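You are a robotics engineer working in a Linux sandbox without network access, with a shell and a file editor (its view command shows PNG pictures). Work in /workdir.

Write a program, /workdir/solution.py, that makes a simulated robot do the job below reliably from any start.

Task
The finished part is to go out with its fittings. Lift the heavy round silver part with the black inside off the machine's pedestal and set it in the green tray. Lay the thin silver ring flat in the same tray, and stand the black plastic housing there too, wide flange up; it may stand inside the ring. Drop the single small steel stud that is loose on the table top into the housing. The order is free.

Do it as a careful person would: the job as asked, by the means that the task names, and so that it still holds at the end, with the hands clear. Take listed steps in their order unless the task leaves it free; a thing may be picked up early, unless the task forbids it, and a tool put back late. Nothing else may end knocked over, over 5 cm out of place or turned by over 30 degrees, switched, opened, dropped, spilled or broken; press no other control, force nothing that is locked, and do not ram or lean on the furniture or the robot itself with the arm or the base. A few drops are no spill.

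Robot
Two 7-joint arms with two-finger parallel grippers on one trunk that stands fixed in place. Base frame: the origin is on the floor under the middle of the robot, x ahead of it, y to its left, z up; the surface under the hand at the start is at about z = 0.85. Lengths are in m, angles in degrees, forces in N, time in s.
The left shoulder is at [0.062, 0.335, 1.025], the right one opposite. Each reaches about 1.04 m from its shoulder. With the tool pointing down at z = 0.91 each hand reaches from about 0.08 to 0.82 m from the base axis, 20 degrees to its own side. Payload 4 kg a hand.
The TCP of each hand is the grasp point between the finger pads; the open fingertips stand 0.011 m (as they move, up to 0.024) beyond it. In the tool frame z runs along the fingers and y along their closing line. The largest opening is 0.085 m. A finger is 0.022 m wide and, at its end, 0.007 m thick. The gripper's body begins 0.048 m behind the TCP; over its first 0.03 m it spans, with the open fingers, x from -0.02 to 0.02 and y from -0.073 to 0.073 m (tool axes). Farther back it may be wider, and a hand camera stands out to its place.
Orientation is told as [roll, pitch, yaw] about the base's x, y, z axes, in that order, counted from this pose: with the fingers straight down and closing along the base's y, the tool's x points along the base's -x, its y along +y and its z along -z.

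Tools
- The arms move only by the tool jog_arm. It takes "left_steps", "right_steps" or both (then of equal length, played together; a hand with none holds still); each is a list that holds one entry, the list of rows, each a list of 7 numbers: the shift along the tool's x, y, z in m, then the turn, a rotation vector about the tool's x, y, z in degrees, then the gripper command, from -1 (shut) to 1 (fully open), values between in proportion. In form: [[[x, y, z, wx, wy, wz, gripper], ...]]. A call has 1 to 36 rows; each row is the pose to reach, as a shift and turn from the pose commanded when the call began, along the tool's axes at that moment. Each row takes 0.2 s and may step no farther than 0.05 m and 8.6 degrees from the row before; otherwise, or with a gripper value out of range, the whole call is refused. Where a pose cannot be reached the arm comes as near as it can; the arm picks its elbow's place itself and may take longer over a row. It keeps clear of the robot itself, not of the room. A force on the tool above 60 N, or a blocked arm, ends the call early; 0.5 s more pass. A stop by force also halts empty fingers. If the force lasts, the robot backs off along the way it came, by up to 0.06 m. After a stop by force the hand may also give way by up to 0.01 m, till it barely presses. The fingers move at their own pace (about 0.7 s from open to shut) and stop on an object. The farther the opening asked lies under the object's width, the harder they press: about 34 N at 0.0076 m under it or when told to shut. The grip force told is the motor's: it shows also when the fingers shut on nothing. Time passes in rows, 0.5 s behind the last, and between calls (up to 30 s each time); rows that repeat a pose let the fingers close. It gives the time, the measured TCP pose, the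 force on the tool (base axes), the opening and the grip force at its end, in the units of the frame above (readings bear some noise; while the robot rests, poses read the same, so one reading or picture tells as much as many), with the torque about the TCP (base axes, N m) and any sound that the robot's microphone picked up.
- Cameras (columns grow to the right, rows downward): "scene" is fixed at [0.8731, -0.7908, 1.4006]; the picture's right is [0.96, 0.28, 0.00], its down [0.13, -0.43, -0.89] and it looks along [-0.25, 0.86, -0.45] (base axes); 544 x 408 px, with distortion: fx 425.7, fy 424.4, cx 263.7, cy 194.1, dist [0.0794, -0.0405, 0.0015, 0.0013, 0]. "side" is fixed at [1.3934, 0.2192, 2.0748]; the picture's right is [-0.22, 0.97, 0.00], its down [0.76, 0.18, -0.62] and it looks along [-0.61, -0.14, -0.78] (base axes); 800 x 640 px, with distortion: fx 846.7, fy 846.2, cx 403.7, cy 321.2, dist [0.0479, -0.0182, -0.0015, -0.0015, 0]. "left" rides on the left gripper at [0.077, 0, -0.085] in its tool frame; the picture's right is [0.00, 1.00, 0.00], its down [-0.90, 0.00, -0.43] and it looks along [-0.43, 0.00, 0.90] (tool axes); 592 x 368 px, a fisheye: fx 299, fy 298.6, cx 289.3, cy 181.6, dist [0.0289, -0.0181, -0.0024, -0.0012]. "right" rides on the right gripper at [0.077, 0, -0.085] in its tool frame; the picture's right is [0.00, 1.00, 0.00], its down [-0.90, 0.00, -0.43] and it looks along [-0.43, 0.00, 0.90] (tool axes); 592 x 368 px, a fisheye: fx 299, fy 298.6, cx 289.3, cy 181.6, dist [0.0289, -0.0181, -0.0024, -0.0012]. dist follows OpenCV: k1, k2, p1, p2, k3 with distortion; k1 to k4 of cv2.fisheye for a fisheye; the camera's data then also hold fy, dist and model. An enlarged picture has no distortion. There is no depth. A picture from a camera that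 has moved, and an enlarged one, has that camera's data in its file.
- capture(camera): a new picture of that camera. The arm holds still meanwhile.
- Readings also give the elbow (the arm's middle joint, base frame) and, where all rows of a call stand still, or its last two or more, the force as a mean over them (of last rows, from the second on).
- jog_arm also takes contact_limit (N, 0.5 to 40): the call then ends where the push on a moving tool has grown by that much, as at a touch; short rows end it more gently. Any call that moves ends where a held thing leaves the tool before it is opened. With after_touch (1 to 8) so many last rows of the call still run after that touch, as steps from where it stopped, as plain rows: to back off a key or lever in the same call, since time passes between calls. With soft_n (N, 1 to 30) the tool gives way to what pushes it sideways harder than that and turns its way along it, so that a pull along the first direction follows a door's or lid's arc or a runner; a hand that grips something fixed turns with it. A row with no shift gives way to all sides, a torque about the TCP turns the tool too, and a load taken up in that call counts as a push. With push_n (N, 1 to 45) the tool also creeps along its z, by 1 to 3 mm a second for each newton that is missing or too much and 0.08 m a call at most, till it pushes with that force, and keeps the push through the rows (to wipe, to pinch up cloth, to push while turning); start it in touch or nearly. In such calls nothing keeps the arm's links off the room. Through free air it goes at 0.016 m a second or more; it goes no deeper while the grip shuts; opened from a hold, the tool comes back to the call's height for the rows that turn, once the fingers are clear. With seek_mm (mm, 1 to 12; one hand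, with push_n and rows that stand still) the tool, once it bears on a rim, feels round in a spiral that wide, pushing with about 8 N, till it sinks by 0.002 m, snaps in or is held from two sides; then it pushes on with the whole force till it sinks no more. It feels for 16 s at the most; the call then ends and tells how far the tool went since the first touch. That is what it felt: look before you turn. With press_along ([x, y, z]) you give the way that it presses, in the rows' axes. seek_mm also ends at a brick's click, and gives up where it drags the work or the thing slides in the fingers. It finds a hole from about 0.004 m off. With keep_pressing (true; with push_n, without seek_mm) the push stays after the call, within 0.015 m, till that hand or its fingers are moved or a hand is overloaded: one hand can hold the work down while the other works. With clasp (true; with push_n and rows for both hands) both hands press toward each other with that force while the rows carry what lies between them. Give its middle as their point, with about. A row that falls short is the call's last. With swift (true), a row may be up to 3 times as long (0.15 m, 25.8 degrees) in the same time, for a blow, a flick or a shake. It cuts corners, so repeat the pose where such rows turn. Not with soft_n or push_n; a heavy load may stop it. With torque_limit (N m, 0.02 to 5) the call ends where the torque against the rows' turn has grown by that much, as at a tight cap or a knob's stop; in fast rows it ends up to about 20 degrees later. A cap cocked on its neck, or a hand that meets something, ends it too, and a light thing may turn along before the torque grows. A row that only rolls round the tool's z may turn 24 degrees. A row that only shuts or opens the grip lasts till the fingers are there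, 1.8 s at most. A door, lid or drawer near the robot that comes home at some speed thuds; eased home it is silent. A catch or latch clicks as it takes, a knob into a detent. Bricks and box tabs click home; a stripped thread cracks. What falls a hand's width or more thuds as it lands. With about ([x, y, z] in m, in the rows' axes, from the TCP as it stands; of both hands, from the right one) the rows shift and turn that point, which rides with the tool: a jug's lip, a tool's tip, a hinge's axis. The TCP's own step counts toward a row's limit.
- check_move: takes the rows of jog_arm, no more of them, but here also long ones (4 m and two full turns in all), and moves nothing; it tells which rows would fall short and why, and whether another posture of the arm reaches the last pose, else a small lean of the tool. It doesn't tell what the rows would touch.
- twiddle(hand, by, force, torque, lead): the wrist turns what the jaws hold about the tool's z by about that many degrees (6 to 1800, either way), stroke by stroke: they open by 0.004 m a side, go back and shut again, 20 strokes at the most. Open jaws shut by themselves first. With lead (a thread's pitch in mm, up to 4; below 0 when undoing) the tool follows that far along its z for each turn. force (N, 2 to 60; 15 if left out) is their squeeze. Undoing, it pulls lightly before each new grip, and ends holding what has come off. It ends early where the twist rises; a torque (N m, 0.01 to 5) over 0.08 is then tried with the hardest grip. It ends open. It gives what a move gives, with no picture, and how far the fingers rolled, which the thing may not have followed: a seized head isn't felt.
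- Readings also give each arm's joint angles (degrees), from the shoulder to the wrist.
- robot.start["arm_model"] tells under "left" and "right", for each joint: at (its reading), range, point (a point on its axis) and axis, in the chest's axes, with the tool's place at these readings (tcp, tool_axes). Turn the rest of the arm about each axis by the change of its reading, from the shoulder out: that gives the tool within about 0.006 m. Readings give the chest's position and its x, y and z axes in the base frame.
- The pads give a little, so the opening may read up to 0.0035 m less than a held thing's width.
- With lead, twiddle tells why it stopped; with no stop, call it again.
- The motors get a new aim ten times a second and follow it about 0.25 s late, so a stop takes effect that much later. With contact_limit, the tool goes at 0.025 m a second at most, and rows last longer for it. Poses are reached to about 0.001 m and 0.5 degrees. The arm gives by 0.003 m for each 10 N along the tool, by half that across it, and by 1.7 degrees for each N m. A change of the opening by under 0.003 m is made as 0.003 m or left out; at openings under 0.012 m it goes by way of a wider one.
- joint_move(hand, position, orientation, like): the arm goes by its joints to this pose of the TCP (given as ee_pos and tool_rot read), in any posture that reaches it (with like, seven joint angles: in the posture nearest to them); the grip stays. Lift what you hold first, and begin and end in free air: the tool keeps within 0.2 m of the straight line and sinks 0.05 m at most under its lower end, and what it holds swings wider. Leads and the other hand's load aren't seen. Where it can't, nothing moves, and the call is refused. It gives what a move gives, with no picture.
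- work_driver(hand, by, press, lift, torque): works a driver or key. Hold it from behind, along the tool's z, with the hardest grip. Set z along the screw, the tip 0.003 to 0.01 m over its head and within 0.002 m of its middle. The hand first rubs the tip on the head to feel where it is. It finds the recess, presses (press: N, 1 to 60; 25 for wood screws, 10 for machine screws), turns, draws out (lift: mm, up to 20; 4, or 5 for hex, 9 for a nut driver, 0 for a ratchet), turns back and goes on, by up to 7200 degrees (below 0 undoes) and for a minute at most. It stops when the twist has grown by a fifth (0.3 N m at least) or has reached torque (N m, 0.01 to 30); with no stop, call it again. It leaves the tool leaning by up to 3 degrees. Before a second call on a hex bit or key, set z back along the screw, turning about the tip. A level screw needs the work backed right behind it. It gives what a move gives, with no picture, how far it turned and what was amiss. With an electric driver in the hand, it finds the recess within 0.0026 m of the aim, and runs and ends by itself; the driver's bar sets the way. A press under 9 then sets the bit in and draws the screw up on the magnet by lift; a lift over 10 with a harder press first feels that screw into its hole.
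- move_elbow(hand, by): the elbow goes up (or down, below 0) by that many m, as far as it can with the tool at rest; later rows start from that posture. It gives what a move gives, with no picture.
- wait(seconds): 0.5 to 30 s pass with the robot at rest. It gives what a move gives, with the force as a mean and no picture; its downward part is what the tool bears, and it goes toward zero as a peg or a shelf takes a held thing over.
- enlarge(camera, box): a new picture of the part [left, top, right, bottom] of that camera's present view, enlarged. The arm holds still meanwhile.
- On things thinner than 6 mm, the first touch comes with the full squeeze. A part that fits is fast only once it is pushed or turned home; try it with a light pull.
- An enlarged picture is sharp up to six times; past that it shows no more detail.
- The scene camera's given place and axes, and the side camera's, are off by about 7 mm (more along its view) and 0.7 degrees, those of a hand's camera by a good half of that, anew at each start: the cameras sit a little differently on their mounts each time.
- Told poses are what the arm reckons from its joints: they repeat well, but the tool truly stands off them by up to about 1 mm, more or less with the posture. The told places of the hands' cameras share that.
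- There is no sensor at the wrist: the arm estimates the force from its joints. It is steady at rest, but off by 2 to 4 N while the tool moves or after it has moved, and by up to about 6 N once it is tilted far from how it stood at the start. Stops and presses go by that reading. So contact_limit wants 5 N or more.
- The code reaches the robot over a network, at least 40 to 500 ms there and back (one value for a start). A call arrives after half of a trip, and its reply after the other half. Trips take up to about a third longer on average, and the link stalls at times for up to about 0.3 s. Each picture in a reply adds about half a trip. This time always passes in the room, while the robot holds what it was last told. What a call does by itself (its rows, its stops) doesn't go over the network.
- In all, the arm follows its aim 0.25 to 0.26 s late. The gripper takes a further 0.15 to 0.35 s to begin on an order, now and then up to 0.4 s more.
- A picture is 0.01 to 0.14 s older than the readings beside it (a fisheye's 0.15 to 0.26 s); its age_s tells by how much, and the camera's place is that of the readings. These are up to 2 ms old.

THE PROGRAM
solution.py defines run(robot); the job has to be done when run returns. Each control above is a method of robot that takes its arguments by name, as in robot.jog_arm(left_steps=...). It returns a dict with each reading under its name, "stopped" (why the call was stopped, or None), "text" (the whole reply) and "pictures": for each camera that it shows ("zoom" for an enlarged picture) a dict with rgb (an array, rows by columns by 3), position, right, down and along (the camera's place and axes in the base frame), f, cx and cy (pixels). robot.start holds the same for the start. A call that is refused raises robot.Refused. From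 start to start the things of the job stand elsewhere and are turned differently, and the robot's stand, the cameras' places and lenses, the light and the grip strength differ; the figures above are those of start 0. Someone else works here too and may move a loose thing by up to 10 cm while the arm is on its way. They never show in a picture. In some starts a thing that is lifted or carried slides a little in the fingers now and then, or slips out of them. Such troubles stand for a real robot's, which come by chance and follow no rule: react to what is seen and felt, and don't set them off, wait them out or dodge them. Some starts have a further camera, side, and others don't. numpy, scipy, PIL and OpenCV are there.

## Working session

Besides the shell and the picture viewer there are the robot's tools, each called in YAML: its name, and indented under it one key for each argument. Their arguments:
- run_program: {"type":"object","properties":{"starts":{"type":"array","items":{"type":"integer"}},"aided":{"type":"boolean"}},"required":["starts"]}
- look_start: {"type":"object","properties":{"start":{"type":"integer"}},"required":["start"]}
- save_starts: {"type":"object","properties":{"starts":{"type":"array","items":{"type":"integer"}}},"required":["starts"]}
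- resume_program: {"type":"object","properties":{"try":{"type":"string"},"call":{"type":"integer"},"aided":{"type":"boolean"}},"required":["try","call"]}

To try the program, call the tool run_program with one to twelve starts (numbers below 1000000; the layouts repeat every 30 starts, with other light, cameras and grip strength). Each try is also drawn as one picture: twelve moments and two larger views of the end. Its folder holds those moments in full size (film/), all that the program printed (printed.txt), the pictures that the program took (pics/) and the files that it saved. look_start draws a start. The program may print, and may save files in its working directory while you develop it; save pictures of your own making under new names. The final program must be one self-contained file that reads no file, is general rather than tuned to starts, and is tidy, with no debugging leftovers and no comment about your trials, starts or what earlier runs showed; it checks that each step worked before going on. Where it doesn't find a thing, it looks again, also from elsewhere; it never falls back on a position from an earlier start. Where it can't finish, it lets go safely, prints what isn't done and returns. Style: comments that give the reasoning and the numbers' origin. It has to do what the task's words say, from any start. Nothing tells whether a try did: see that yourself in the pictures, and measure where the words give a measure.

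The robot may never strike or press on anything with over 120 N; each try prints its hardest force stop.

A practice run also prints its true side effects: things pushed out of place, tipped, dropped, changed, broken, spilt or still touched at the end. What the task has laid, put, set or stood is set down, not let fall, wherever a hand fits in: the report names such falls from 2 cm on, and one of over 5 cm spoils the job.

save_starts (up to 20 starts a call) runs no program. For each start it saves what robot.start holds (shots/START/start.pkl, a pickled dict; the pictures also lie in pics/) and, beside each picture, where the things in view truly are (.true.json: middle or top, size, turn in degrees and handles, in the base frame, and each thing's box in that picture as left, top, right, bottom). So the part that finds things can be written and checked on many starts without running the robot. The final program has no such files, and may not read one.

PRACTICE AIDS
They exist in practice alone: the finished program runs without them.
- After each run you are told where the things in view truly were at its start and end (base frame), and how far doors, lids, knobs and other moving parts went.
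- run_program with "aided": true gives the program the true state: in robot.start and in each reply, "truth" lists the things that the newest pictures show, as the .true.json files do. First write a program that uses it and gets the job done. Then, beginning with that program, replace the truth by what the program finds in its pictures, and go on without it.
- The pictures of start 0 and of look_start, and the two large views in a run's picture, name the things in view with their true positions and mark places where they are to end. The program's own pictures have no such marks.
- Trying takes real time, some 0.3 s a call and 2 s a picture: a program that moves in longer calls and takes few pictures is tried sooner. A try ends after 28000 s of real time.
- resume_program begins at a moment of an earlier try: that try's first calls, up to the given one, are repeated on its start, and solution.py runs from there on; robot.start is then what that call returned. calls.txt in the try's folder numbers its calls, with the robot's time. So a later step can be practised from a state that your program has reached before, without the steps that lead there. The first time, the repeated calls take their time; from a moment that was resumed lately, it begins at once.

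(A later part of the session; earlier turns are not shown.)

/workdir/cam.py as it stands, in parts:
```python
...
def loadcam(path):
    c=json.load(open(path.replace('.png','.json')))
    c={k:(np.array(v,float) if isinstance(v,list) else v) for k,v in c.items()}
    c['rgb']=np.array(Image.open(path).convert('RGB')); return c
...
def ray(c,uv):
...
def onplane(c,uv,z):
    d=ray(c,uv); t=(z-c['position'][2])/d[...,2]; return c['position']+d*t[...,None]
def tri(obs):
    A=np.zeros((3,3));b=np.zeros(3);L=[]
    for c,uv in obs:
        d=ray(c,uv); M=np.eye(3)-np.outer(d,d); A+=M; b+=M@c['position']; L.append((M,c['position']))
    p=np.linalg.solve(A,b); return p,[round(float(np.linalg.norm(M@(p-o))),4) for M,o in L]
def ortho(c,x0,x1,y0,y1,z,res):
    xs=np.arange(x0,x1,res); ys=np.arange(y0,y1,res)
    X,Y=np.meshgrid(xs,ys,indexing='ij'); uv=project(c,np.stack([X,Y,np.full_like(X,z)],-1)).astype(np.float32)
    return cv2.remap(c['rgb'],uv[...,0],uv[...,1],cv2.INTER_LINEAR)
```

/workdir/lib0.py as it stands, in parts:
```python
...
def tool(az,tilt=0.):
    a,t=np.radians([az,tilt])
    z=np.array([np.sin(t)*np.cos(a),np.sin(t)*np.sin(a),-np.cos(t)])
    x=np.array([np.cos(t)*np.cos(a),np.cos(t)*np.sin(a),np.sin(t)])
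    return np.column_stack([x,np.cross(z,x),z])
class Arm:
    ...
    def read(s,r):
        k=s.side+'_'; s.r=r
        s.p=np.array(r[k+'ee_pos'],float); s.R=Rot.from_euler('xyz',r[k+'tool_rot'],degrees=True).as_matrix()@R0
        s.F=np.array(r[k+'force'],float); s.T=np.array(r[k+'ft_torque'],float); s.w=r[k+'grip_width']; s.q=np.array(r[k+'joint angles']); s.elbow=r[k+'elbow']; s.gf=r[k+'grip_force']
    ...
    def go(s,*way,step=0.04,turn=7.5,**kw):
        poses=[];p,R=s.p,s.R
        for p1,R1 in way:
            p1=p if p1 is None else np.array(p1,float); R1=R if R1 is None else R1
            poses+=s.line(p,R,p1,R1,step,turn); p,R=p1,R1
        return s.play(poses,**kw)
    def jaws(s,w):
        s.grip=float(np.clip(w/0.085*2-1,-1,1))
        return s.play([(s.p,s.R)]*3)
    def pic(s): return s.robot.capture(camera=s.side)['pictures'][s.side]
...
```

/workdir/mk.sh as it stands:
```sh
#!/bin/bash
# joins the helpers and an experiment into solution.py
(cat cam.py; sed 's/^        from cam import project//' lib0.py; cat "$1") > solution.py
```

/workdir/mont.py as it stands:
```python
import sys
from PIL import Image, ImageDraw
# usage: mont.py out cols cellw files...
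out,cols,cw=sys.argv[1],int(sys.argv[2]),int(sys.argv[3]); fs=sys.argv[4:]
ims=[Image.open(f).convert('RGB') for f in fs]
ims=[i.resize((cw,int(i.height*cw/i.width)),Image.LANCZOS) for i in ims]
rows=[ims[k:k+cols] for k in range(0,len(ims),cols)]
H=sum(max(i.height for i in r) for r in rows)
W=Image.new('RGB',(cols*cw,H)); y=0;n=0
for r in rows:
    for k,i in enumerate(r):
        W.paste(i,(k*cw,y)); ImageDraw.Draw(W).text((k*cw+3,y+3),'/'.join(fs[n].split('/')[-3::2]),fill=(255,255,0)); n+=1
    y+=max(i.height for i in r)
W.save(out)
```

View /workdir/v/m.png

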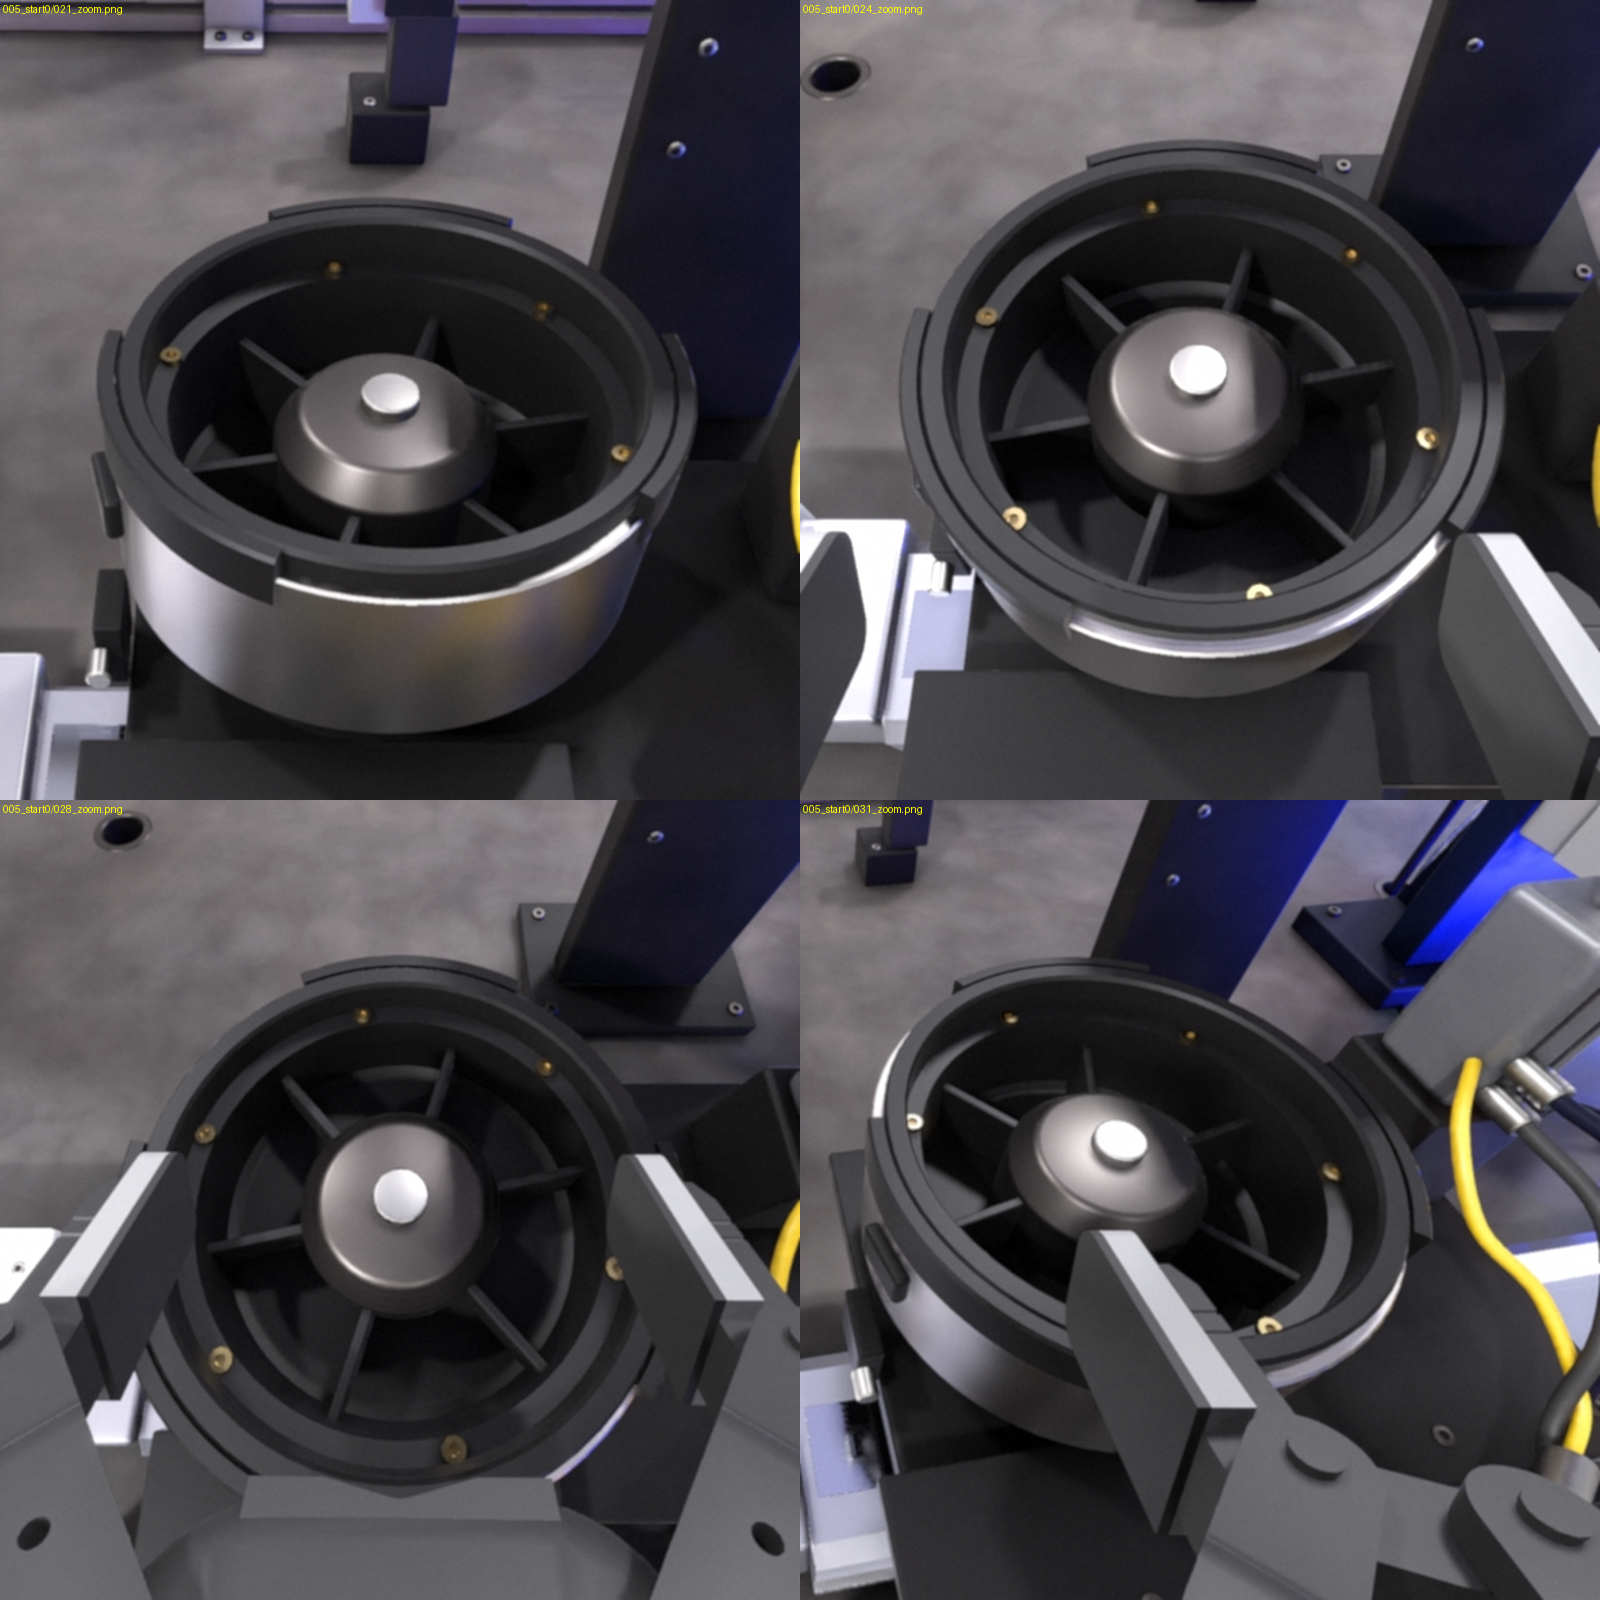

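View /workdir/v/m2.png

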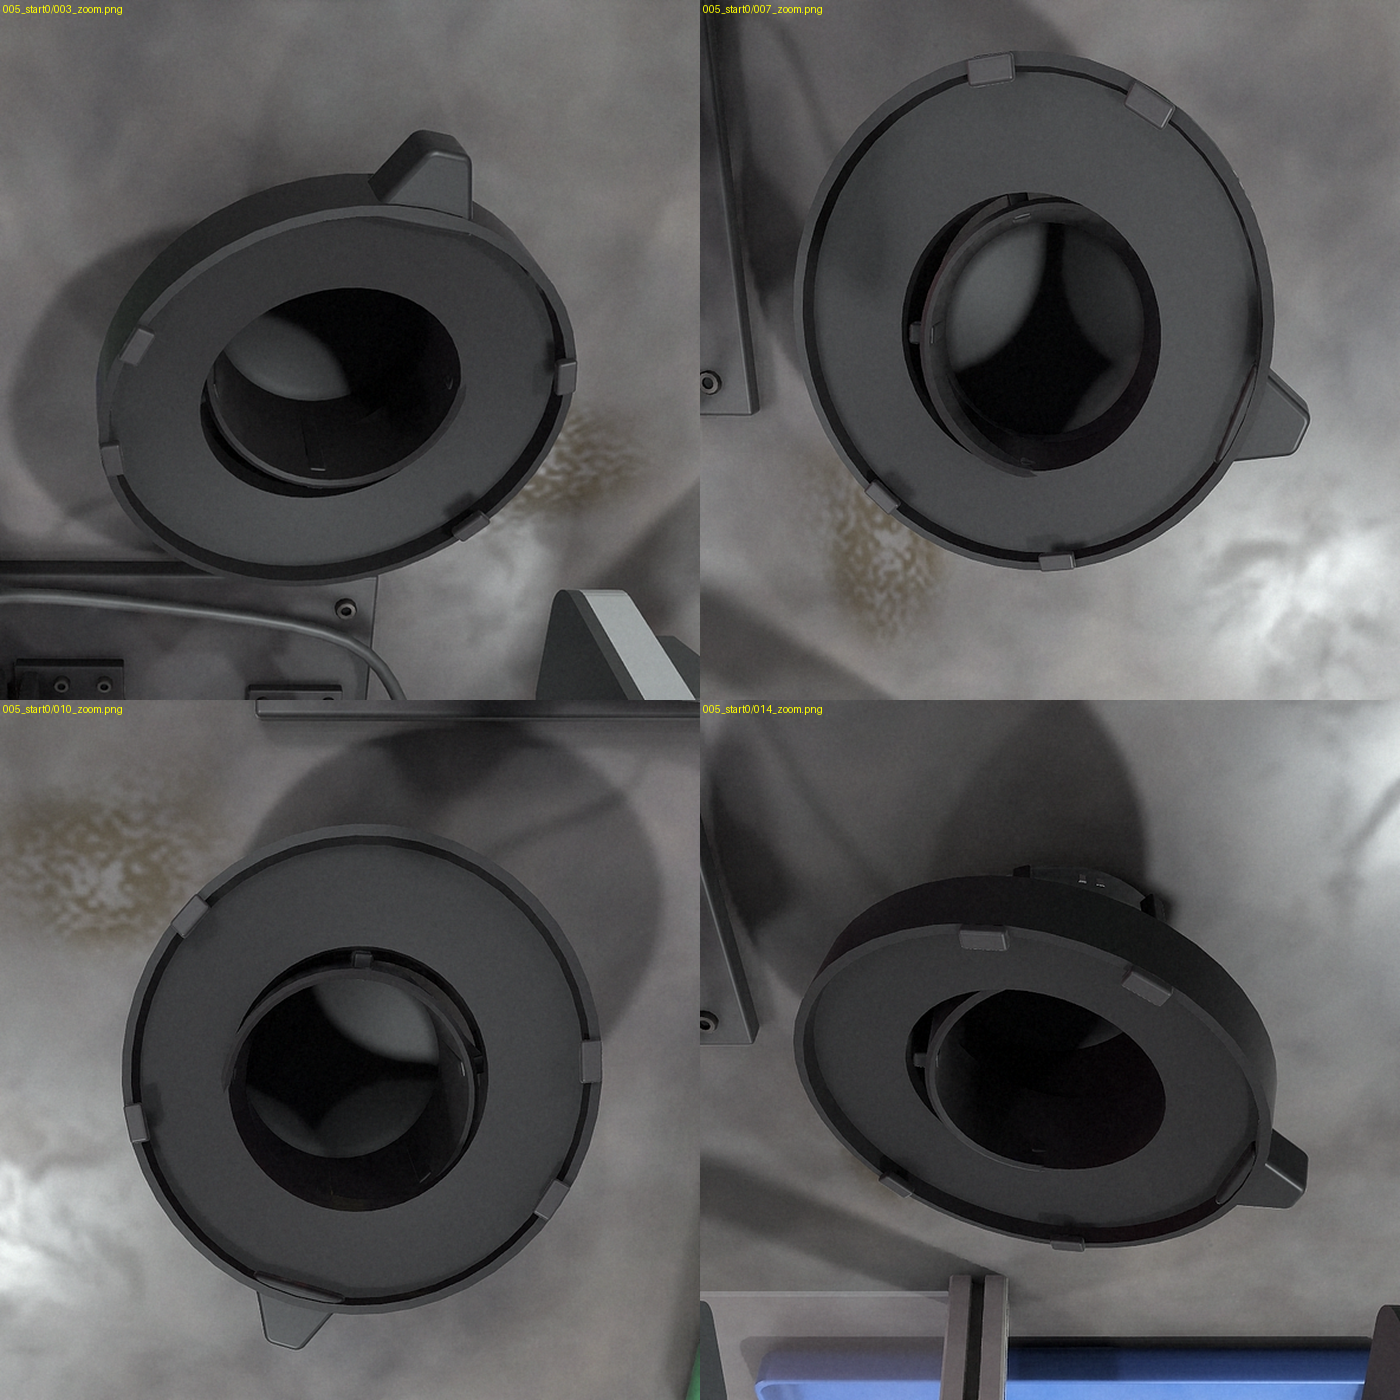

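View /workdir/v/m3.png

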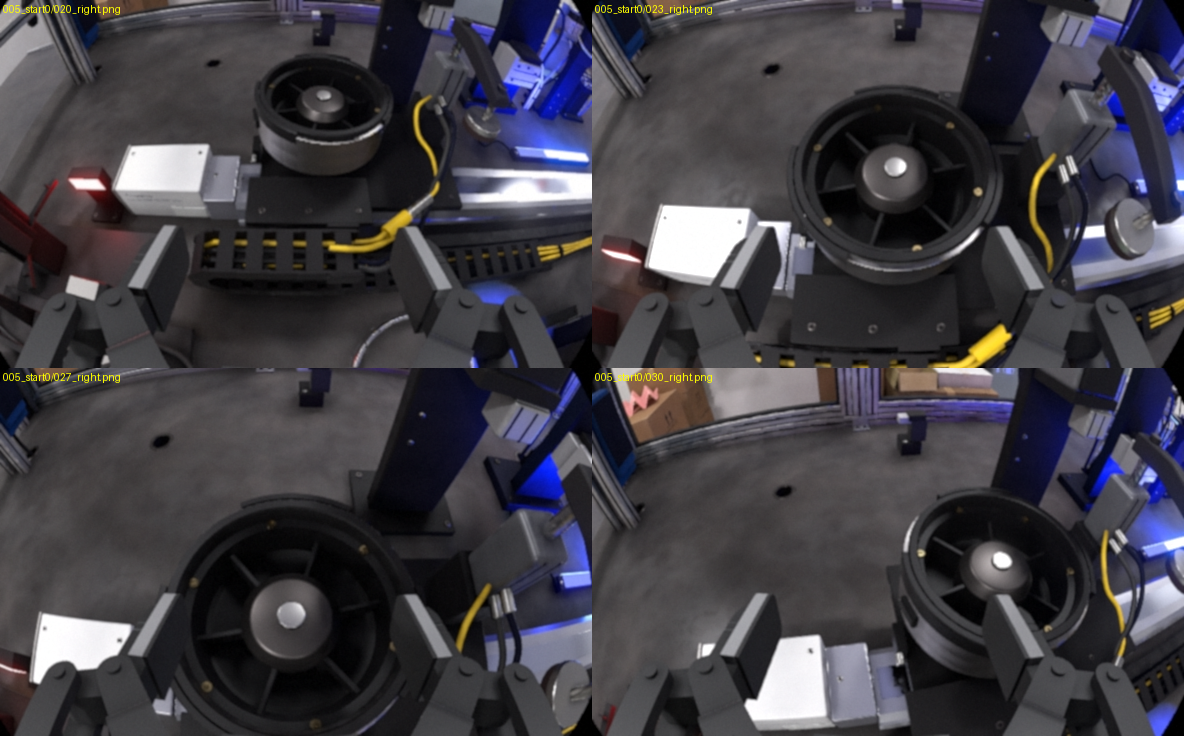

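```bash
cd /workdir; python3 -c "
from cam import *
np.set_printoptions(precision=4,suppress=True)
P='runs/005_start0/pics/'
C=[loadcam(P+n+'_zoom.png') for n in ('021','024','028','031')]
k=592/800
def o(*pts): return [(C[i],((p[0]-(i%2)*800)*k-0.5,(p[1]-(i//2)*800)*k-.5)) for i,p in enumerate(pts) if p]
c0=tri(o((390,394),(1198,369),(400,1196),(1120,1141)))[0]
def show(n,ob,c0=c0):
    p,e=tri(ob); d=p-c0; print(n,p,'r',np.hypot(*d[:2]).round(4),'ang',np.degrees(np.arctan2(d[1],d[0])).round(1),e)
show('cap',o((390,394),(1198,369),(400,1196),(1120,1141)))
show('brass1',o((335,268),(1152,207),(363,1015),(1010,1017)))
show('brass2',o((543,309),(1352,255),(547,1067),(1190,1035)))
show('brass3',o((621,453),(1428,438),(614,1267),(1331,1171)))
show('brass4',o(None,(1259,595),(454,1448),(1269,1327)))
show('brass5',o(None,(1015,517),(220,1359),None))
show('brass6',o((171,355),(987,316),(205,1133),(914,1122)))
show('spoke1 top at wall',o((245,340),(1066,277),(288,1078),(947,1087)))
show('spoke2 top at wall',o((435,317),(1248,250),(449,1050),(1087,1048)))
show('spoke3 top at wall',o((586,417),(1391,367),(577,1171),(1248,1122)))
show('spoke4 top at wall',o(None,(1347,545),(541,1367),(1297,1277)))
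show('lug corner',o((269,213),(1087,158),(301,976),(953,987)))
c=C[2]
for z in (1.0,1.005,1.01):
  print(z,'hub outer',np.linalg.norm(onplane(c,(303*k,(1215-800)*k),z)-onplane(c,(498*k,(1215-800)*k),z)),'hub top',np.linalg.norm(onplane(c,(320*k,(1205-800)*k),z)-onplane(c,(481*k,(1205-800)*k),z)))
show('hub outer L',o((274,440),(1088,405),(303,1215),None))
show('hub outer R',o((498,440),(1303,405),(498,1215),None))
c=C[0]
def at_r(c,uv,r):
    d=ray(c,uv); ts=np.linspace(0.05,0.5,4501); Q=c['position']+ts[:,None]*d; rr=np.hypot(*(Q-c0)[:,:2].T); i=np.argmax(rr<r); return Q[i]
print('hub chamfer top', at_r(c,(385*k,472*k),0.022),'chamfer bottom',at_r(c,(385*k,513*k),0.028))
print('rim top', at_r(c,(400*k,575*k),0.07), at_r(c,(400*k,548*k),0.064), 'silver top',at_r(c,(400*k,603*k),0.073),'bottom',at_r(c,(400*k,733*k),0.073))

print('housing')
C=[loadcam(P+n+'_zoom.png') for n in ('003','007','010','014')]
k=592/700
def o(*pts): return [(C[i],((p[0]-(i%2)*700)*k-0.5,(p[1]-(i//2)*700)*k-.5)) for i,p in enumerate(pts) if p]
h0=np.array([0.486,0.344,0.9])
pts=[]
for n,ob in [('clipA',o((137,346),(1149,104),(553,1199),(1147,987))),('clipB',o((111,459),(991,69),(591,1062),(983,939))),('clipC',o((470,524),(882,495),(190,914),(896,1184))),('clipD',o((566,377),(1057,561),(136,1123),(1067,1243))),('lugtip',o((450,155),(1305,435),(285,1344),(1300,1196))),('tube tab',o(None,(915,332),(361,960),(920,1059)))]:
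    show(n,ob,h0); pts.append(tri(ob)[0])
Q=np.array(pts[:4]); u,s,vt=np.linalg.svd(Q-Q.mean(0)); n=vt[2]*np.sign(vt[2][2]); print(n,np.degrees(np.arccos(n[2])),np.degrees(np.arctan2(n[1],n[0])),s)
"
```

```text
cap [ 0.9307 -0.1359  1.0169] r 0.0 ang 0.0 [0.0004, 0.0007, 0.001, 0.0008]
brass1 [ 0.9925 -0.1237  1.0137] r 0.063 ang 11.1 [0.0002, 0.0007, 0.0011, 0.0004]
brass2 [ 0.973  -0.1834  1.0135] r 0.0636 ang -48.3 [0.0002, 0.0007, 0.0009, 0.0004]
brass3 [ 0.9113 -0.1952  1.0137] r 0.0624 ang -108.1 [0.0003, 0.0009, 0.0013, 0.0007]
brass4 [ 0.8697 -0.1488  1.0131] r 0.0623 ang -168.1 [0.0006, 0.0009, 0.0007]
brass5 [ 0.8896 -0.0894  1.0146] r 0.0621 ang 131.4 [0.0009, 0.0009]
brass6 [ 0.9506 -0.0766  1.0143] r 0.0626 ang 71.4 [0.0002, 0.0007, 0.0011, 0.0008]
spoke1 top at wall [ 0.9753 -0.097   1.0006] r 0.0592 ang 41.1 [0.0005, 0.0003, 0.0007, 0.001]
spoke2 top at wall [ 0.9851 -0.154   1.0015] r 0.0574 ang -18.4 [0.0008, 0.001, 0.0018, 0.0013]
spoke3 top at wall [ 0.942  -0.1936  1.0001] r 0.0588 ang -78.9 [0.0004, 0.001, 0.0019, 0.0007]
spoke4 top at wall [ 0.8865 -0.1747  1.0004] r 0.0587 ang -138.7 [0.0003, 0.001, 0.0012]
lug corner [ 1.0011 -0.1038  1.0249] r 0.0775 ang 24.5 [0.001, 0.001, 0.0009, 0.0016]
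1.0 hub outer 0.06050111205443982 hub top 0.050331760671474914
1.005 hub outer 0.05884172883846512 hub top 0.04895129548575153
1.01 hub outer 0.057182345622490284 hub top 0.04757083030002811
hub outer L [ 0.9283 -0.1056  1.0031] r 0.0304 ang 94.4 [0.0004, 0.0008, 0.0004]
hub outer R [ 0.9278 -0.1661  1.0037] r 0.0303 ang -95.5 [0.0008, 0.001, 0.0014]
hub chamfer top [ 0.9088 -0.1343  1.0096] chamfer bottom [ 0.9027 -0.1347  1.0008]
rim top [ 0.8607 -0.1337  1.0218] [ 0.8667 -0.1338  1.0245] silver top [ 0.8577 -0.1341  1.0156] bottom [ 0.8578 -0.1394  0.9636]
housing
clipA [0.4653 0.2863 0.9511] r 0.0613 ang -109.7 [0.001, 0.0024, 0.0015, 0.0012]
clipB [0.5037 0.2778 0.9433] r 0.0685 ang -75.0 [0.0012, 0.0025, 0.0014, 0.0012]
clipC [0.5407 0.3912 0.9202] r 0.0723 ang 40.8 [0.001, 0.0017, 0.0013, 0.0011]
clipD [0.4827 0.4096 0.9321] r 0.0657 ang 92.9 [0.0013, 0.0021, 0.0013, 0.0016]
lugtip [0.4147 0.3649 0.9495] r 0.0743 ang 163.6 [0.0015, 0.0026, 0.0014, 0.0017]
tube tab [0.5276 0.3413 0.9123] r 0.0417 ang -3.7 [0.0018, 0.0015, 0.0006]
[0.2324 0.1181 0.9654] 15.108920508782099 26.946497870795618 [0.1233 0.0521 0.0003]
```

```bash
cd /workdir; cat > e2.py <<'E'
def run(robot):
    np.set_printoptions(precision=4,suppress=True)
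    R=Arm(robot,'right')
    C=np.array([0.9307,-0.1355,0])
    R.go(([0.4,-0.1,1.15],tool(90)),([0.45,-0.1,1.15],tool(0,10)),([0.70,-0.1,1.12],tool(0,50)))
    R.jaws(0.072)
    for az,t in ((11,45),(0,48),(-19,55)):
        u=np.array([np.cos(np.radians(az)),np.sin(np.radians(az)),0])
        p=C-0.006*u
        R.go((p+[0,0,1.06],tool(az,t))); R.go((p+[0,0,1.045],tool(az,t))); R.show('above')
        R.go((p+[0,0,0.985],tool(az,t)),step=0.003,contact_limit=8); R.show('touch')
        R.pic(); robot.enlarge(camera='side',box=[127, 400, 327, 575])
        R.go((R.p+[0,0,0.002],None))
        R.jaws(0); R.show('grip')
        R.go((R.p+[0,0,0.012],None),step=0.003); R.read(robot.wait(seconds=0.6)); R.show('lift'); print([t for t in R.r.get('truth',[]) if t['name']=='round part'])
        r=robot.capture(camera='right'); print([t for t in r.get('truth',[]) if t['name']=='round part'])
        R.go((R.p+[0,0,-0.012],None),step=0.003); R.show('down')
        R.jaws(0.072)
        R.go((p+[0,0,1.06],tool(az,t)))
E
./mk.sh e2.py
```

```text
(no output)
```

run_program:
  starts: [0]
  aided: true

```text
start 0: the program ran to its end; ended at 61 s after 42 calls; force stops 0; side effects: none; picture: runs/006_start0/film.png
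truly, at the start (base frame, m): round part middle [0.93, -0.135, 0.992], turned -90.0 degrees; outfeed tray top [0.415, 0.0, 0.854], turned -90.0 degrees; bezel ring middle [0.635, -0.253, 0.865], turned 176.0 degrees; plastic housing middle [0.488, 0.345, 0.9], turned -15.0 degrees; spare stud middle [0.395, -0.335, 0.86], turned -17.0 degrees; outfeed tray middle [0.415, 0.0, 0.862], turned -90.0 degrees
truly, at the end (base frame, m): round part middle [0.933, -0.134, 0.992], turned -90.0 degrees; outfeed tray top [0.415, 0.0, 0.854], turned -90.0 degrees; bezel ring middle [0.635, -0.253, 0.865], turned 176.0 degrees; plastic housing middle [0.488, 0.345, 0.9], turned -15.0 degrees; spare stud middle [0.395, -0.335, 0.86], turned -17.0 degrees; slide carriage middle [0.909, -0.186, 0.937], slid to 0.0 (shut 0.0, open 0.308); swing clamp middle [0.902, -0.294, 1.079], turned to 0.0 degrees (shut 0.0, open 90.0); clamp rod middle [0.96, -0.294, 1.056], slid to 0.0005 (shut 0.0, open 0.024); first chain link middle [0.774, -0.065, 0.933], turned to 2.7 degrees (shut -4.0, open 46.0); second chain link middle [0.774, -0.035, 0.933], turned to -4.0 degrees (shut -4.0, open 46.0); third chain link middle [0.774, -0.009, 0.923], turned to 45.5 degrees (shut -4.0, open 46.0); ninth chain link middle [0.774, -0.125, 0.861], turned to 0.0 degrees (shut -4.0, open 46.0); tenth chain link middle [0.774, -0.155, 0.861], turned to 0.0 degrees (shut -4.0, open 46.0); eleventh chain link middle [0.774, -0.185, 0.861], turned to -0.0 degrees (shut -4.0, open 46.0); seventh chain link middle [0.774, -0.065, 0.861], turned to -0.0 degrees (shut -4.0, open 46.0); fourth chain link middle [0.774, 0.001, 0.897], turned to 45.6 degrees (shut -4.0, open 46.0)
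truly, parts that move: first chain link turns from -4 (shut) to 46 (open) degrees: 1.5 at the start, 1.5 to 2.7 on the way, 2.7 at the end; second chain link turns from -4 (shut) to 46 (open) degrees: -1.7 at the start, -4 to -1.7 on the way, -4 at the end; third chain link turns from -4 (shut) to 46 (open) degrees: 44.4 at the start, 44.4 to 45.6 on the way, 45.5 at the end; fourth chain link turns from -4 (shut) to 46 (open) degrees: 45.6 at the start, 45.6 to 45.6 on the way, 45.6 at the end; eighth chain link turns from -4 (shut) to 46 (open) degrees: 0 at the start, 0 to 0 on the way, 0 at the end; ninth chain link turns from -4 (shut) to 46 (open) degrees: 0 at the start, 0 to 0 on the way, 0 at the end; seventh chain link turns from -4 (shut) to 46 (open) degrees: -0 at the start, -0 to -0 on the way, -0 at the end; fifth chain link turns from -4 (shut) to 46 (open) degrees: 45.6 at the start, 45.6 to 45.6 on the way, 45.6 at the end
[ 0.9244 -0.1358  1.0142] rot [0.1, 48.1, -180.0] F [-1.9  1.8  2.9] T [ 0.01 -0.15 -0.2 ] w 0.0619 gf 33.8 q [ 21.2  56.6  13.9  40.4   3.4  37.5 -20.3] el [0.3903, -0.208, 1.2552] stop None
lift right t 40.3 p [ 0.9248 -0.136   1.0146] rot [0.1, 47.4, 180.0] F [-4.8  1.8 -3.1] T [-0.65 -0.1  -0.39] w 0.0619 gf 33.8 q [ 20.9  57.   13.6  38.7   3.2  39.3 -19.9] el [0.3931, -0.2089, 1.252] stop None
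[{'name': 'round part', 'centre': [0.931, -0.134, 0.992], 'size': [0.157, 0.15, 0.06], 'yaw': -90.0, 'tilt': 0, 'foot_top_z': [0.962, 1.022]}]
[{'name': 'round part', 'centre': [0.931, -0.134, 0.992], 'size': [0.157, 0.15, 0.06], 'yaw': -90.0, 'tilt': 0, 'foot_top_z': [0.962, 1.022]}]
down right t 42.1 p [ 0.925  -0.1354  1.0143] rot [0.1, 48.1, -180.0] F [-0.2  2.3  2.2] T [-0.36  0.1  -0.29] w 0.0619 gf 33.8 q [ 21.2  56.7  13.9  40.1   3.4  37.6 -20.3] el [0.3911, -0.2079, 1.255] stop None
above right t 46.8 p [ 0.9252 -0.1329  1.0458] rot [-0.5, 55.0, 160.5] F [-2.9  0.3  0.1] T [-0.38 -0.49  0.04] w 0.0725 gf 0.0 q [ 30.7  62.5  31.1  29.2  11.   49.4 -49.5] el [0.385, -0.1442, 1.2161] stop None
touch right t 50.3 p [ 0.9251 -0.1331  1.0156] rot [-0.1, 54.4, 160.8] F [-1.8  0.1  1.8] T [-0.03 -0.27  0.2 ] w 0.0725 gf 0.2 q [ 31.5  63.4  31.6  32.8  11.4  46.  -51.2] el [0.3851, -0.1381, 1.2098] stop stopped in row 15 (right hand): the force on the tool changed by as much as was asked; the commanded pose now lies on the row's line, as far along as the tool got
grip right t 53.5 p [ 0.9256 -0.1334  1.0323] rot [-0.8, 55.7, 160.3] F [-1.4 -0.6  0.5] T [-0.19 -0.27  0.14] w 0.0149 gf 34.1 q [ 31.9  62.4  32.1  33.2  11.8  45.5 -51.5] el [0.381, -0.138, 1.2171] stop stopped in row 3 (right hand): the held thing left the tool; the commanded pose is now the measured one
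lift right t 56.2 p [ 0.9259 -0.1334  1.0325] rot [0.0, 55.1, 161.0] F [-3.3 -0.6 -6.7] T [-0.06 -0.15  0.25] w 0.0149 gf 34.2 q [ 31.3  62.8  31.6  31.3  11.4  47.3 -50.4] el [0.384, -0.14, 1.2142] stop None
[{'name': 'round part', 'centre': [0.933, -0.134, 0.992], 'size': [0.157, 0.15, 0.06], 'yaw': -90.0, 'tilt': 0, 'foot_top_z': [0.962, 1.022]}]
[{'name': 'round part', 'centre': [0.933, -0.134, 0.992], 'size': [0.157, 0.15, 0.06], 'yaw': -90.0, 'tilt': 0, 'foot_top_z': [0.962, 1.022]}]
down right t 57.8 p [ 0.9258 -0.1335  1.0325] rot [-0.7, 55.6, 160.3] F [-2.7 -0.3 -4.2] T [-0.14 -0.14  0.19] w 0.0149 gf 33.9 q [ 31.7  62.5  32.   32.8  11.8  45.9 -51.4] el [0.3819, -0.138, 1.216] stop None
```

```bash
cd /workdir; cut -c1-330 runs/006_start0/printed.txt; P=runs/006_start0/pics; ls $P | grep png | tr '\n' ' '; python3 mont.py v/m.png 3 600 $(ls $P/*zoom.png) $(ls $P/*right.png | tail -6)
```

```text
above right t 14.0 p [ 0.9257 -0.1365  1.0424] rot [-0.2, 45.1, -169.4] F [-0.9  2.6  1.7] T [-0.6   0.03 -0.08] w 0.0725 gf 0.1 q [13.9 57.2  3.7 31.3 -2.  46.5 -1.7] el [0.405, -0.2501, 1.2531] stop None
touch right t 17.7 p [ 0.9249 -0.1368  1.0155] rot [-0.5, 45.4, -169.4] F [-1.5  1.6  2.7] T [-0.29 -0.06 -0.04] w 0.0725 gf 0.3 q [13.8 56.8  3.2 37.2 -2.1 40.6 -1.3] el [0.4031, -0.251, 1.255] stop stopped in row 16 (right hand): the force on the tool changed by as much as was asked; the commanded pose now lies on the row's li
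grip right t 20.7 p [ 0.9239 -0.137   1.0182] rot [0.2, 45.0, -168.8] F [-0.7  2.   3.2] T [-0.53 -0.14  0.03] w 0.0607 gf 34.5 q [14.  56.9  3.5 36.3 -1.8 41.9 -1.3] el [0.4031, -0.2498, 1.2541] stop None
lift right t 23.4 p [ 0.9249 -0.1371  1.0182] rot [0.2, 44.2, -168.8] F [-1.1  2.7 -7.6] T [-0.55 -0.12 -0.22] w 0.0607 gf 33.2 q [13.9 57.7  3.5 34.  -1.9 44.1 -1.3] el [0.4071, -0.2501, 1.2499] stop None
[{'name': 'round part', 'centre': [0.931, -0.134, 0.992], 'size': [0.157, 0.15, 0.06], 'yaw': -90.0, 'tilt': 0, 'foot_top_z': [0.962, 1.022]}]
[{'name': 'round part', 'centre': [0.931, -0.134, 0.992], 'size': [0.157, 0.15, 0.06], 'yaw': -90.0, 'tilt': 0, 'foot_top_z': [0.962, 1.022]}]
down right t 25.2 p [ 0.9253 -0.1373  1.0182] rot [0.2, 45.0, -168.8] F [-0.1  2.7  1.1] T [-0.58 -0.15 -0.33] w 0.0607 gf 33.4 q [13.9 57.1  3.4 35.9 -1.8 42.1 -1.3] el [0.404, -0.2499, 1.253] stop None
above right t 30.7 p [ 0.9242 -0.1358  1.0463] rot [-0.1, 48.3, 179.9] F [-2.5  1.4  0.6] T [-0.43 -0.28 -0.21] w 0.0725 gf 0.1 q [ 20.7  55.8  13.4  36.2   3.1  42.1 -19.2] el [0.388, -0.2121, 1.26] stop None
touch right t 34.5 p [ 0.9247 -0.1351  1.012 ] rot [0.1, 48.2, -179.9] F [-2.2  2.9  1.8] T [-0.53 -0.13 -0.32] w 0.0725 gf 0.4 q [ 21.3  56.7  14.   40.6   3.5  37.1 -20.3] el [0.3898, -0.2067, 1.2549] stop stopped in row 16 (right hand): the force on the tool changed by as much as was asked; the commanded pose now lies on the 
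grip right t 37.6 p [ 0.9244 -0.1358  1.0142] rot [0.1, 48.1, -180.0] F [-1.9  1.8  2.9] T [ 0.01 -0.15 -0.2 ] w 0.0619 gf 33.8 q [ 21.2  56.6  13.9  40.4   3.4  37.5 -20.3] el [0.3903, -0.208, 1.2552] stop None
lift right t 40.3 p [ 0.9248 -0.136   1.0146] rot [0.1, 47.4, 180.0] F [-4.8  1.8 -3.1] T [-0.65 -0.1  -0.39] w 0.0619 gf 33.8 q [ 20.9  57.   13.6  38.7   3.2  39.3 -19.9] el [0.3931, -0.2089, 1.252] stop None
[{'name': 'round part', 'centre': [0.931, -0.134, 0.992], 'size': [0.157, 0.15, 0.06], 'yaw': -90.0, 'tilt': 0, 'foot_top_z': [0.962, 1.022]}]
[{'name': 'round part', 'centre': [0.931, -0.134, 0.992], 'size': [0.157, 0.15, 0.06], 'yaw': -90.0, 'tilt': 0, 'foot_top_z': [0.962, 1.022]}]
down right t 42.1 p [ 0.925  -0.1354  1.0143] rot [0.1, 48.1, -180.0] F [-0.2  2.3  2.2] T [-0.36  0.1  -0.29] w 0.0619 gf 33.8 q [ 21.2  56.7  13.9  40.1   3.4  37.6 -20.3] el [0.3911, -0.2079, 1.255] stop None
above right t 46.8 p [ 0.9252 -0.1329  1.0458] rot [-0.5, 55.0, 160.5] F [-2.9  0.3  0.1] T [-0.38 -0.49  0.04] w 0.0725 gf 0.0 q [ 30.7  62.5  31.1  29.2  11.   49.4 -49.5] el [0.385, -0.1442, 1.2161] stop None
touch right t 50.3 p [ 0.9251 -0.1331  1.0156] rot [-0.1, 54.4, 160.8] F [-1.8  0.1  1.8] T [-0.03 -0.27  0.2 ] w 0.0725 gf 0.2 q [ 31.5  63.4  31.6  32.8  11.4  46.  -51.2] el [0.3851, -0.1381, 1.2098] stop stopped in row 15 (right hand): the force on the tool changed by as much as was asked; the commanded pose now lies on the 
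grip right t 53.5 p [ 0.9256 -0.1334  1.0323] rot [-0.8, 55.7, 160.3] F [-1.4 -0.6  0.5] T [-0.19 -0.27  0.14] w 0.0149 gf 34.1 q [ 31.9  62.4  32.1  33.2  11.8  45.5 -51.5] el [0.381, -0.138, 1.2171] stop stopped in row 3 (right hand): the held thing left the tool; the commanded pose is now the measured one
lift right t 56.2 p [ 0.9259 -0.1334  1.0325] rot [0.0, 55.1, 161.0] F [-3.3 -0.6 -6.7] T [-0.06 -0.15  0.25] w 0.0149 gf 34.2 q [ 31.3  62.8  31.6  31.3  11.4  47.3 -50.4] el [0.384, -0.14, 1.2142] stop None
[{'name': 'round part', 'centre': [0.933, -0.134, 0.992], 'size': [0.157, 0.15, 0.06], 'yaw': -90.0, 'tilt': 0, 'foot_top_z': [0.962, 1.022]}]
[{'name': 'round part', 'centre': [0.933, -0.134, 0.992], 'size': [0.157, 0.15, 0.06], 'yaw': -90.0, 'tilt': 0, 'foot_top_z': [0.962, 1.022]}]
down right t 57.8 p [ 0.9258 -0.1335  1.0325] rot [-0.7, 55.6, 160.3] F [-2.7 -0.3 -4.2] T [-0.14 -0.14  0.19] w 0.0149 gf 33.9 q [ 31.7  62.5  32.   32.8  11.8  45.9 -51.4] el [0.3819, -0.138, 1.216] stop None
000_left.png 000_right.png 000_scene.png 000_side.png 010_right.png 011_zoom.png 017_right.png 026_right.png 027_zoom.png 033_right.png 041_right.png 042_zoom.png 048_right.png 
```

View /workdir/v/m.png

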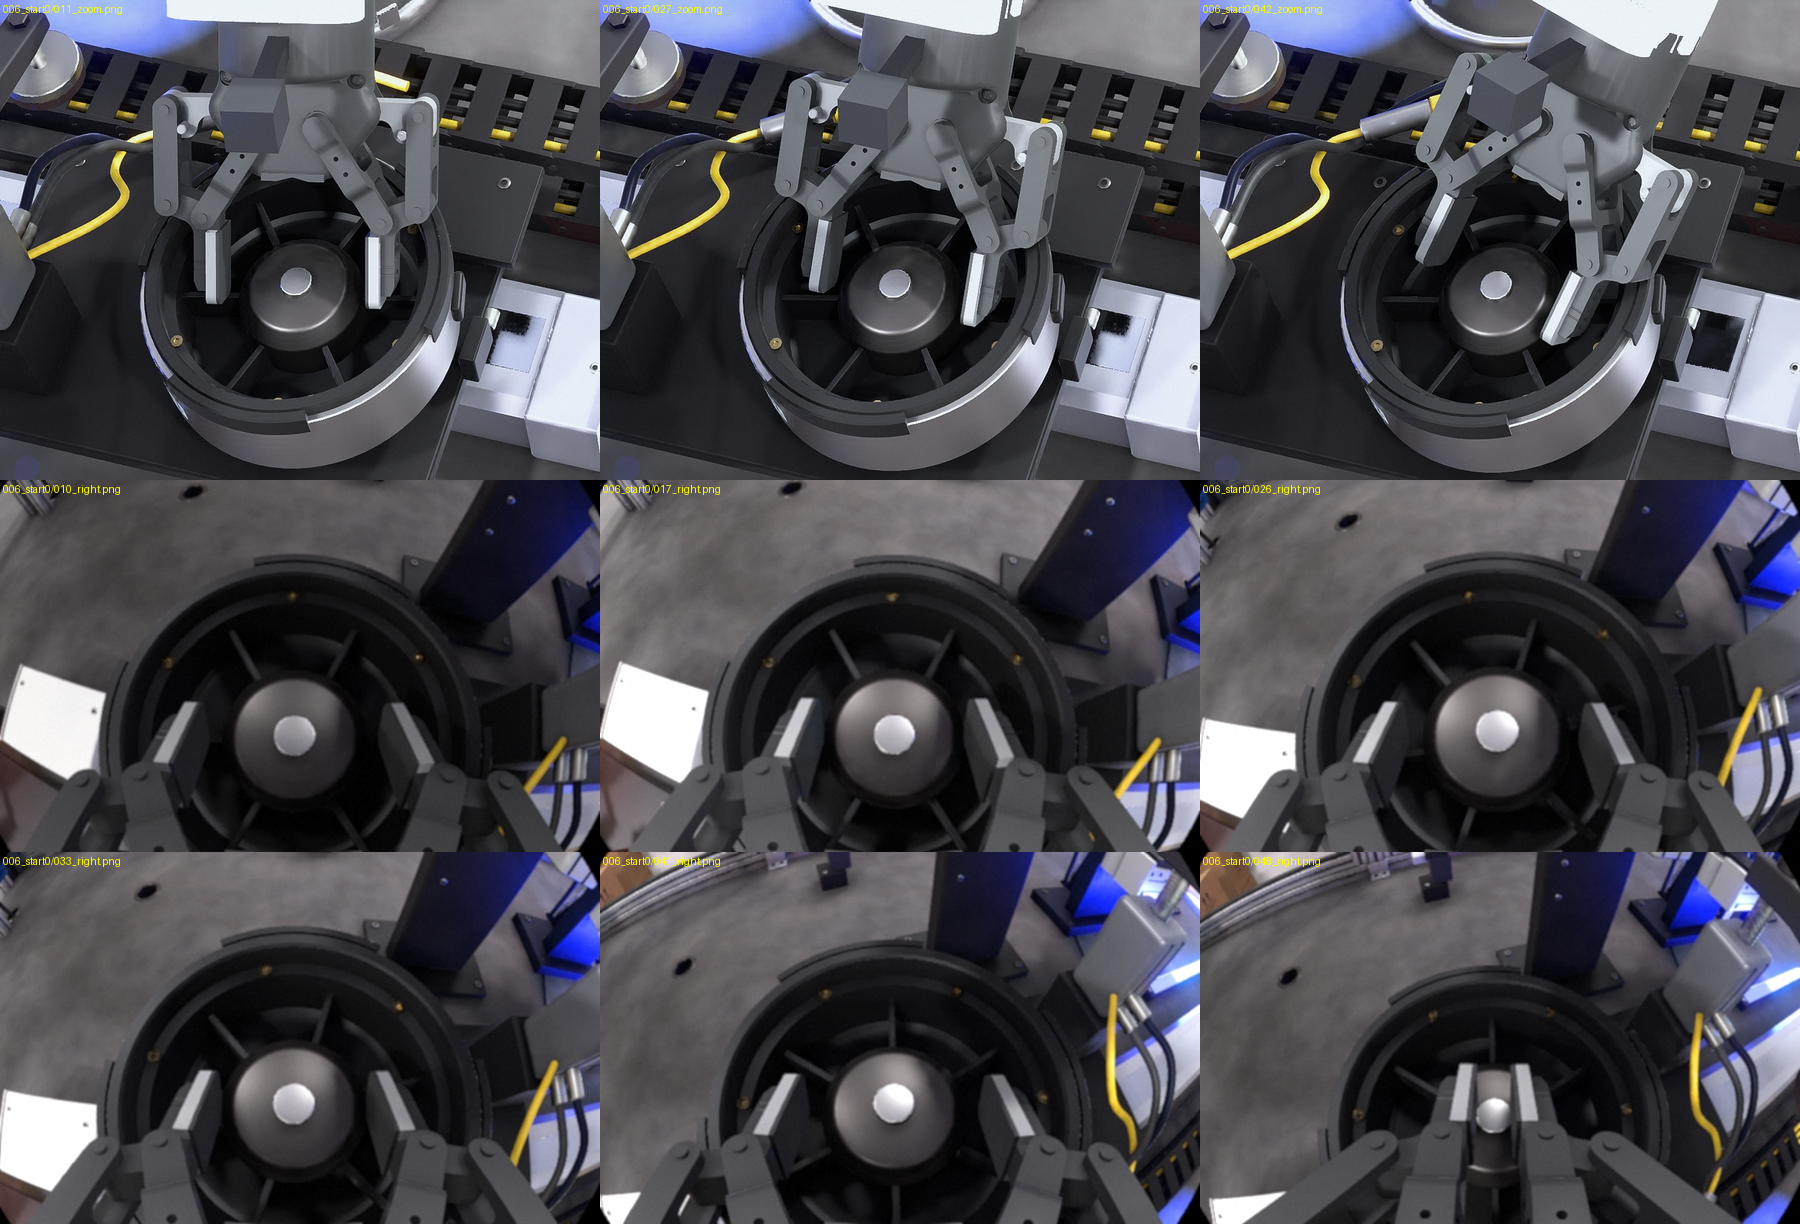

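```bash
cd /workdir; python3 -c "
from cam import *
ims=[]
for f,cen in (('runs/005_start0/pics/024_zoom.png',(0.9307,-0.1359)),('runs/004_start0/pics/001_zoom.png',None)):
    c=loadcam(f)
    if cen is None: cen=onplane(c,(369,283),1.0165)[:2]
    im=ortho(c,cen[0]-0.09,cen[0]+0.09,cen[1]-0.09,cen[1]+0.09,1.022,0.0002)[::-1,::-1].copy()
    im=(255*(im/255.)**0.6).astype(np.uint8)
    for r in (0.058,0.065,0.07,0.075,0.08): cv2.circle(im,(450,450),int(r/0.0002),(0,255,0),1)
    for a in range(-180,180,15):
        p=(int(450-420*np.sin(np.radians(a))),int(450-420*np.cos(np.radians(a)))); cv2.putText(im,str(a),(p[0]-12,p[1]+4),0,0.45,(255,255,0),1)
    ims.append(im)
Image.fromarray(np.hstack(ims)).save('v/m.png')

S=np.array([0.0625,-0.335,1.025])
for cx,cy in ((0.93,-0.135),(0.93,-0.085),(0.98,-0.185),(0.98,-0.135),(0.98,-0.085)):
  for name,rr,off in (('R',0.066,-90),('hub',0,0),('L',0.066,90)):
    out=[]
    for al in (-30,-20,-10,0,10,20,30,40):
        a=np.radians(al); ph=a+np.radians(off)
        g=np.array([cx+rr*np.cos(ph)-0.006*np.cos(a),cy+rr*np.sin(ph)-0.006*np.sin(a),1.012])
        for t in range(20,91):
            w=g-0.3095*np.array([np.sin(np.radians(t))*np.cos(a),np.sin(np.radians(t))*np.sin(a),-np.cos(np.radians(t))])
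            if np.linalg.norm(w-S)<0.725: break
        out.append(t)
    print(cx,cy,name,out)
"
```

```text
0.93 -0.135 R [44, 39, 38, 38, 40, 43, 48, 57]
0.93 -0.135 hub [62, 50, 44, 41, 40, 40, 42, 46]
0.93 -0.135 L [90, 67, 53, 46, 41, 39, 38, 38]
0.93 -0.085 R [50, 43, 41, 40, 41, 44, 49, 57]
0.93 -0.085 hub [79, 57, 49, 44, 42, 42, 44, 47]
0.93 -0.085 L [90, 90, 60, 50, 45, 42, 40, 40]
0.98 -0.185 R [52, 47, 46, 46, 48, 53, 62, 90]
0.98 -0.185 hub [74, 58, 51, 48, 47, 49, 52, 60]
0.98 -0.185 L [90, 79, 60, 52, 48, 46, 46, 48]
0.98 -0.135 R [58, 51, 48, 48, 49, 54, 61, 80]
0.98 -0.135 hub [90, 65, 55, 51, 50, 50, 53, 60]
0.98 -0.135 L [90, 90, 67, 56, 51, 48, 48, 49]
0.98 -0.085 R [68, 56, 51, 50, 51, 55, 62, 79]
0.98 -0.085 hub [90, 77, 61, 55, 52, 52, 55, 61]
0.98 -0.085 L [90, 90, 81, 62, 55, 51, 50, 51]
```

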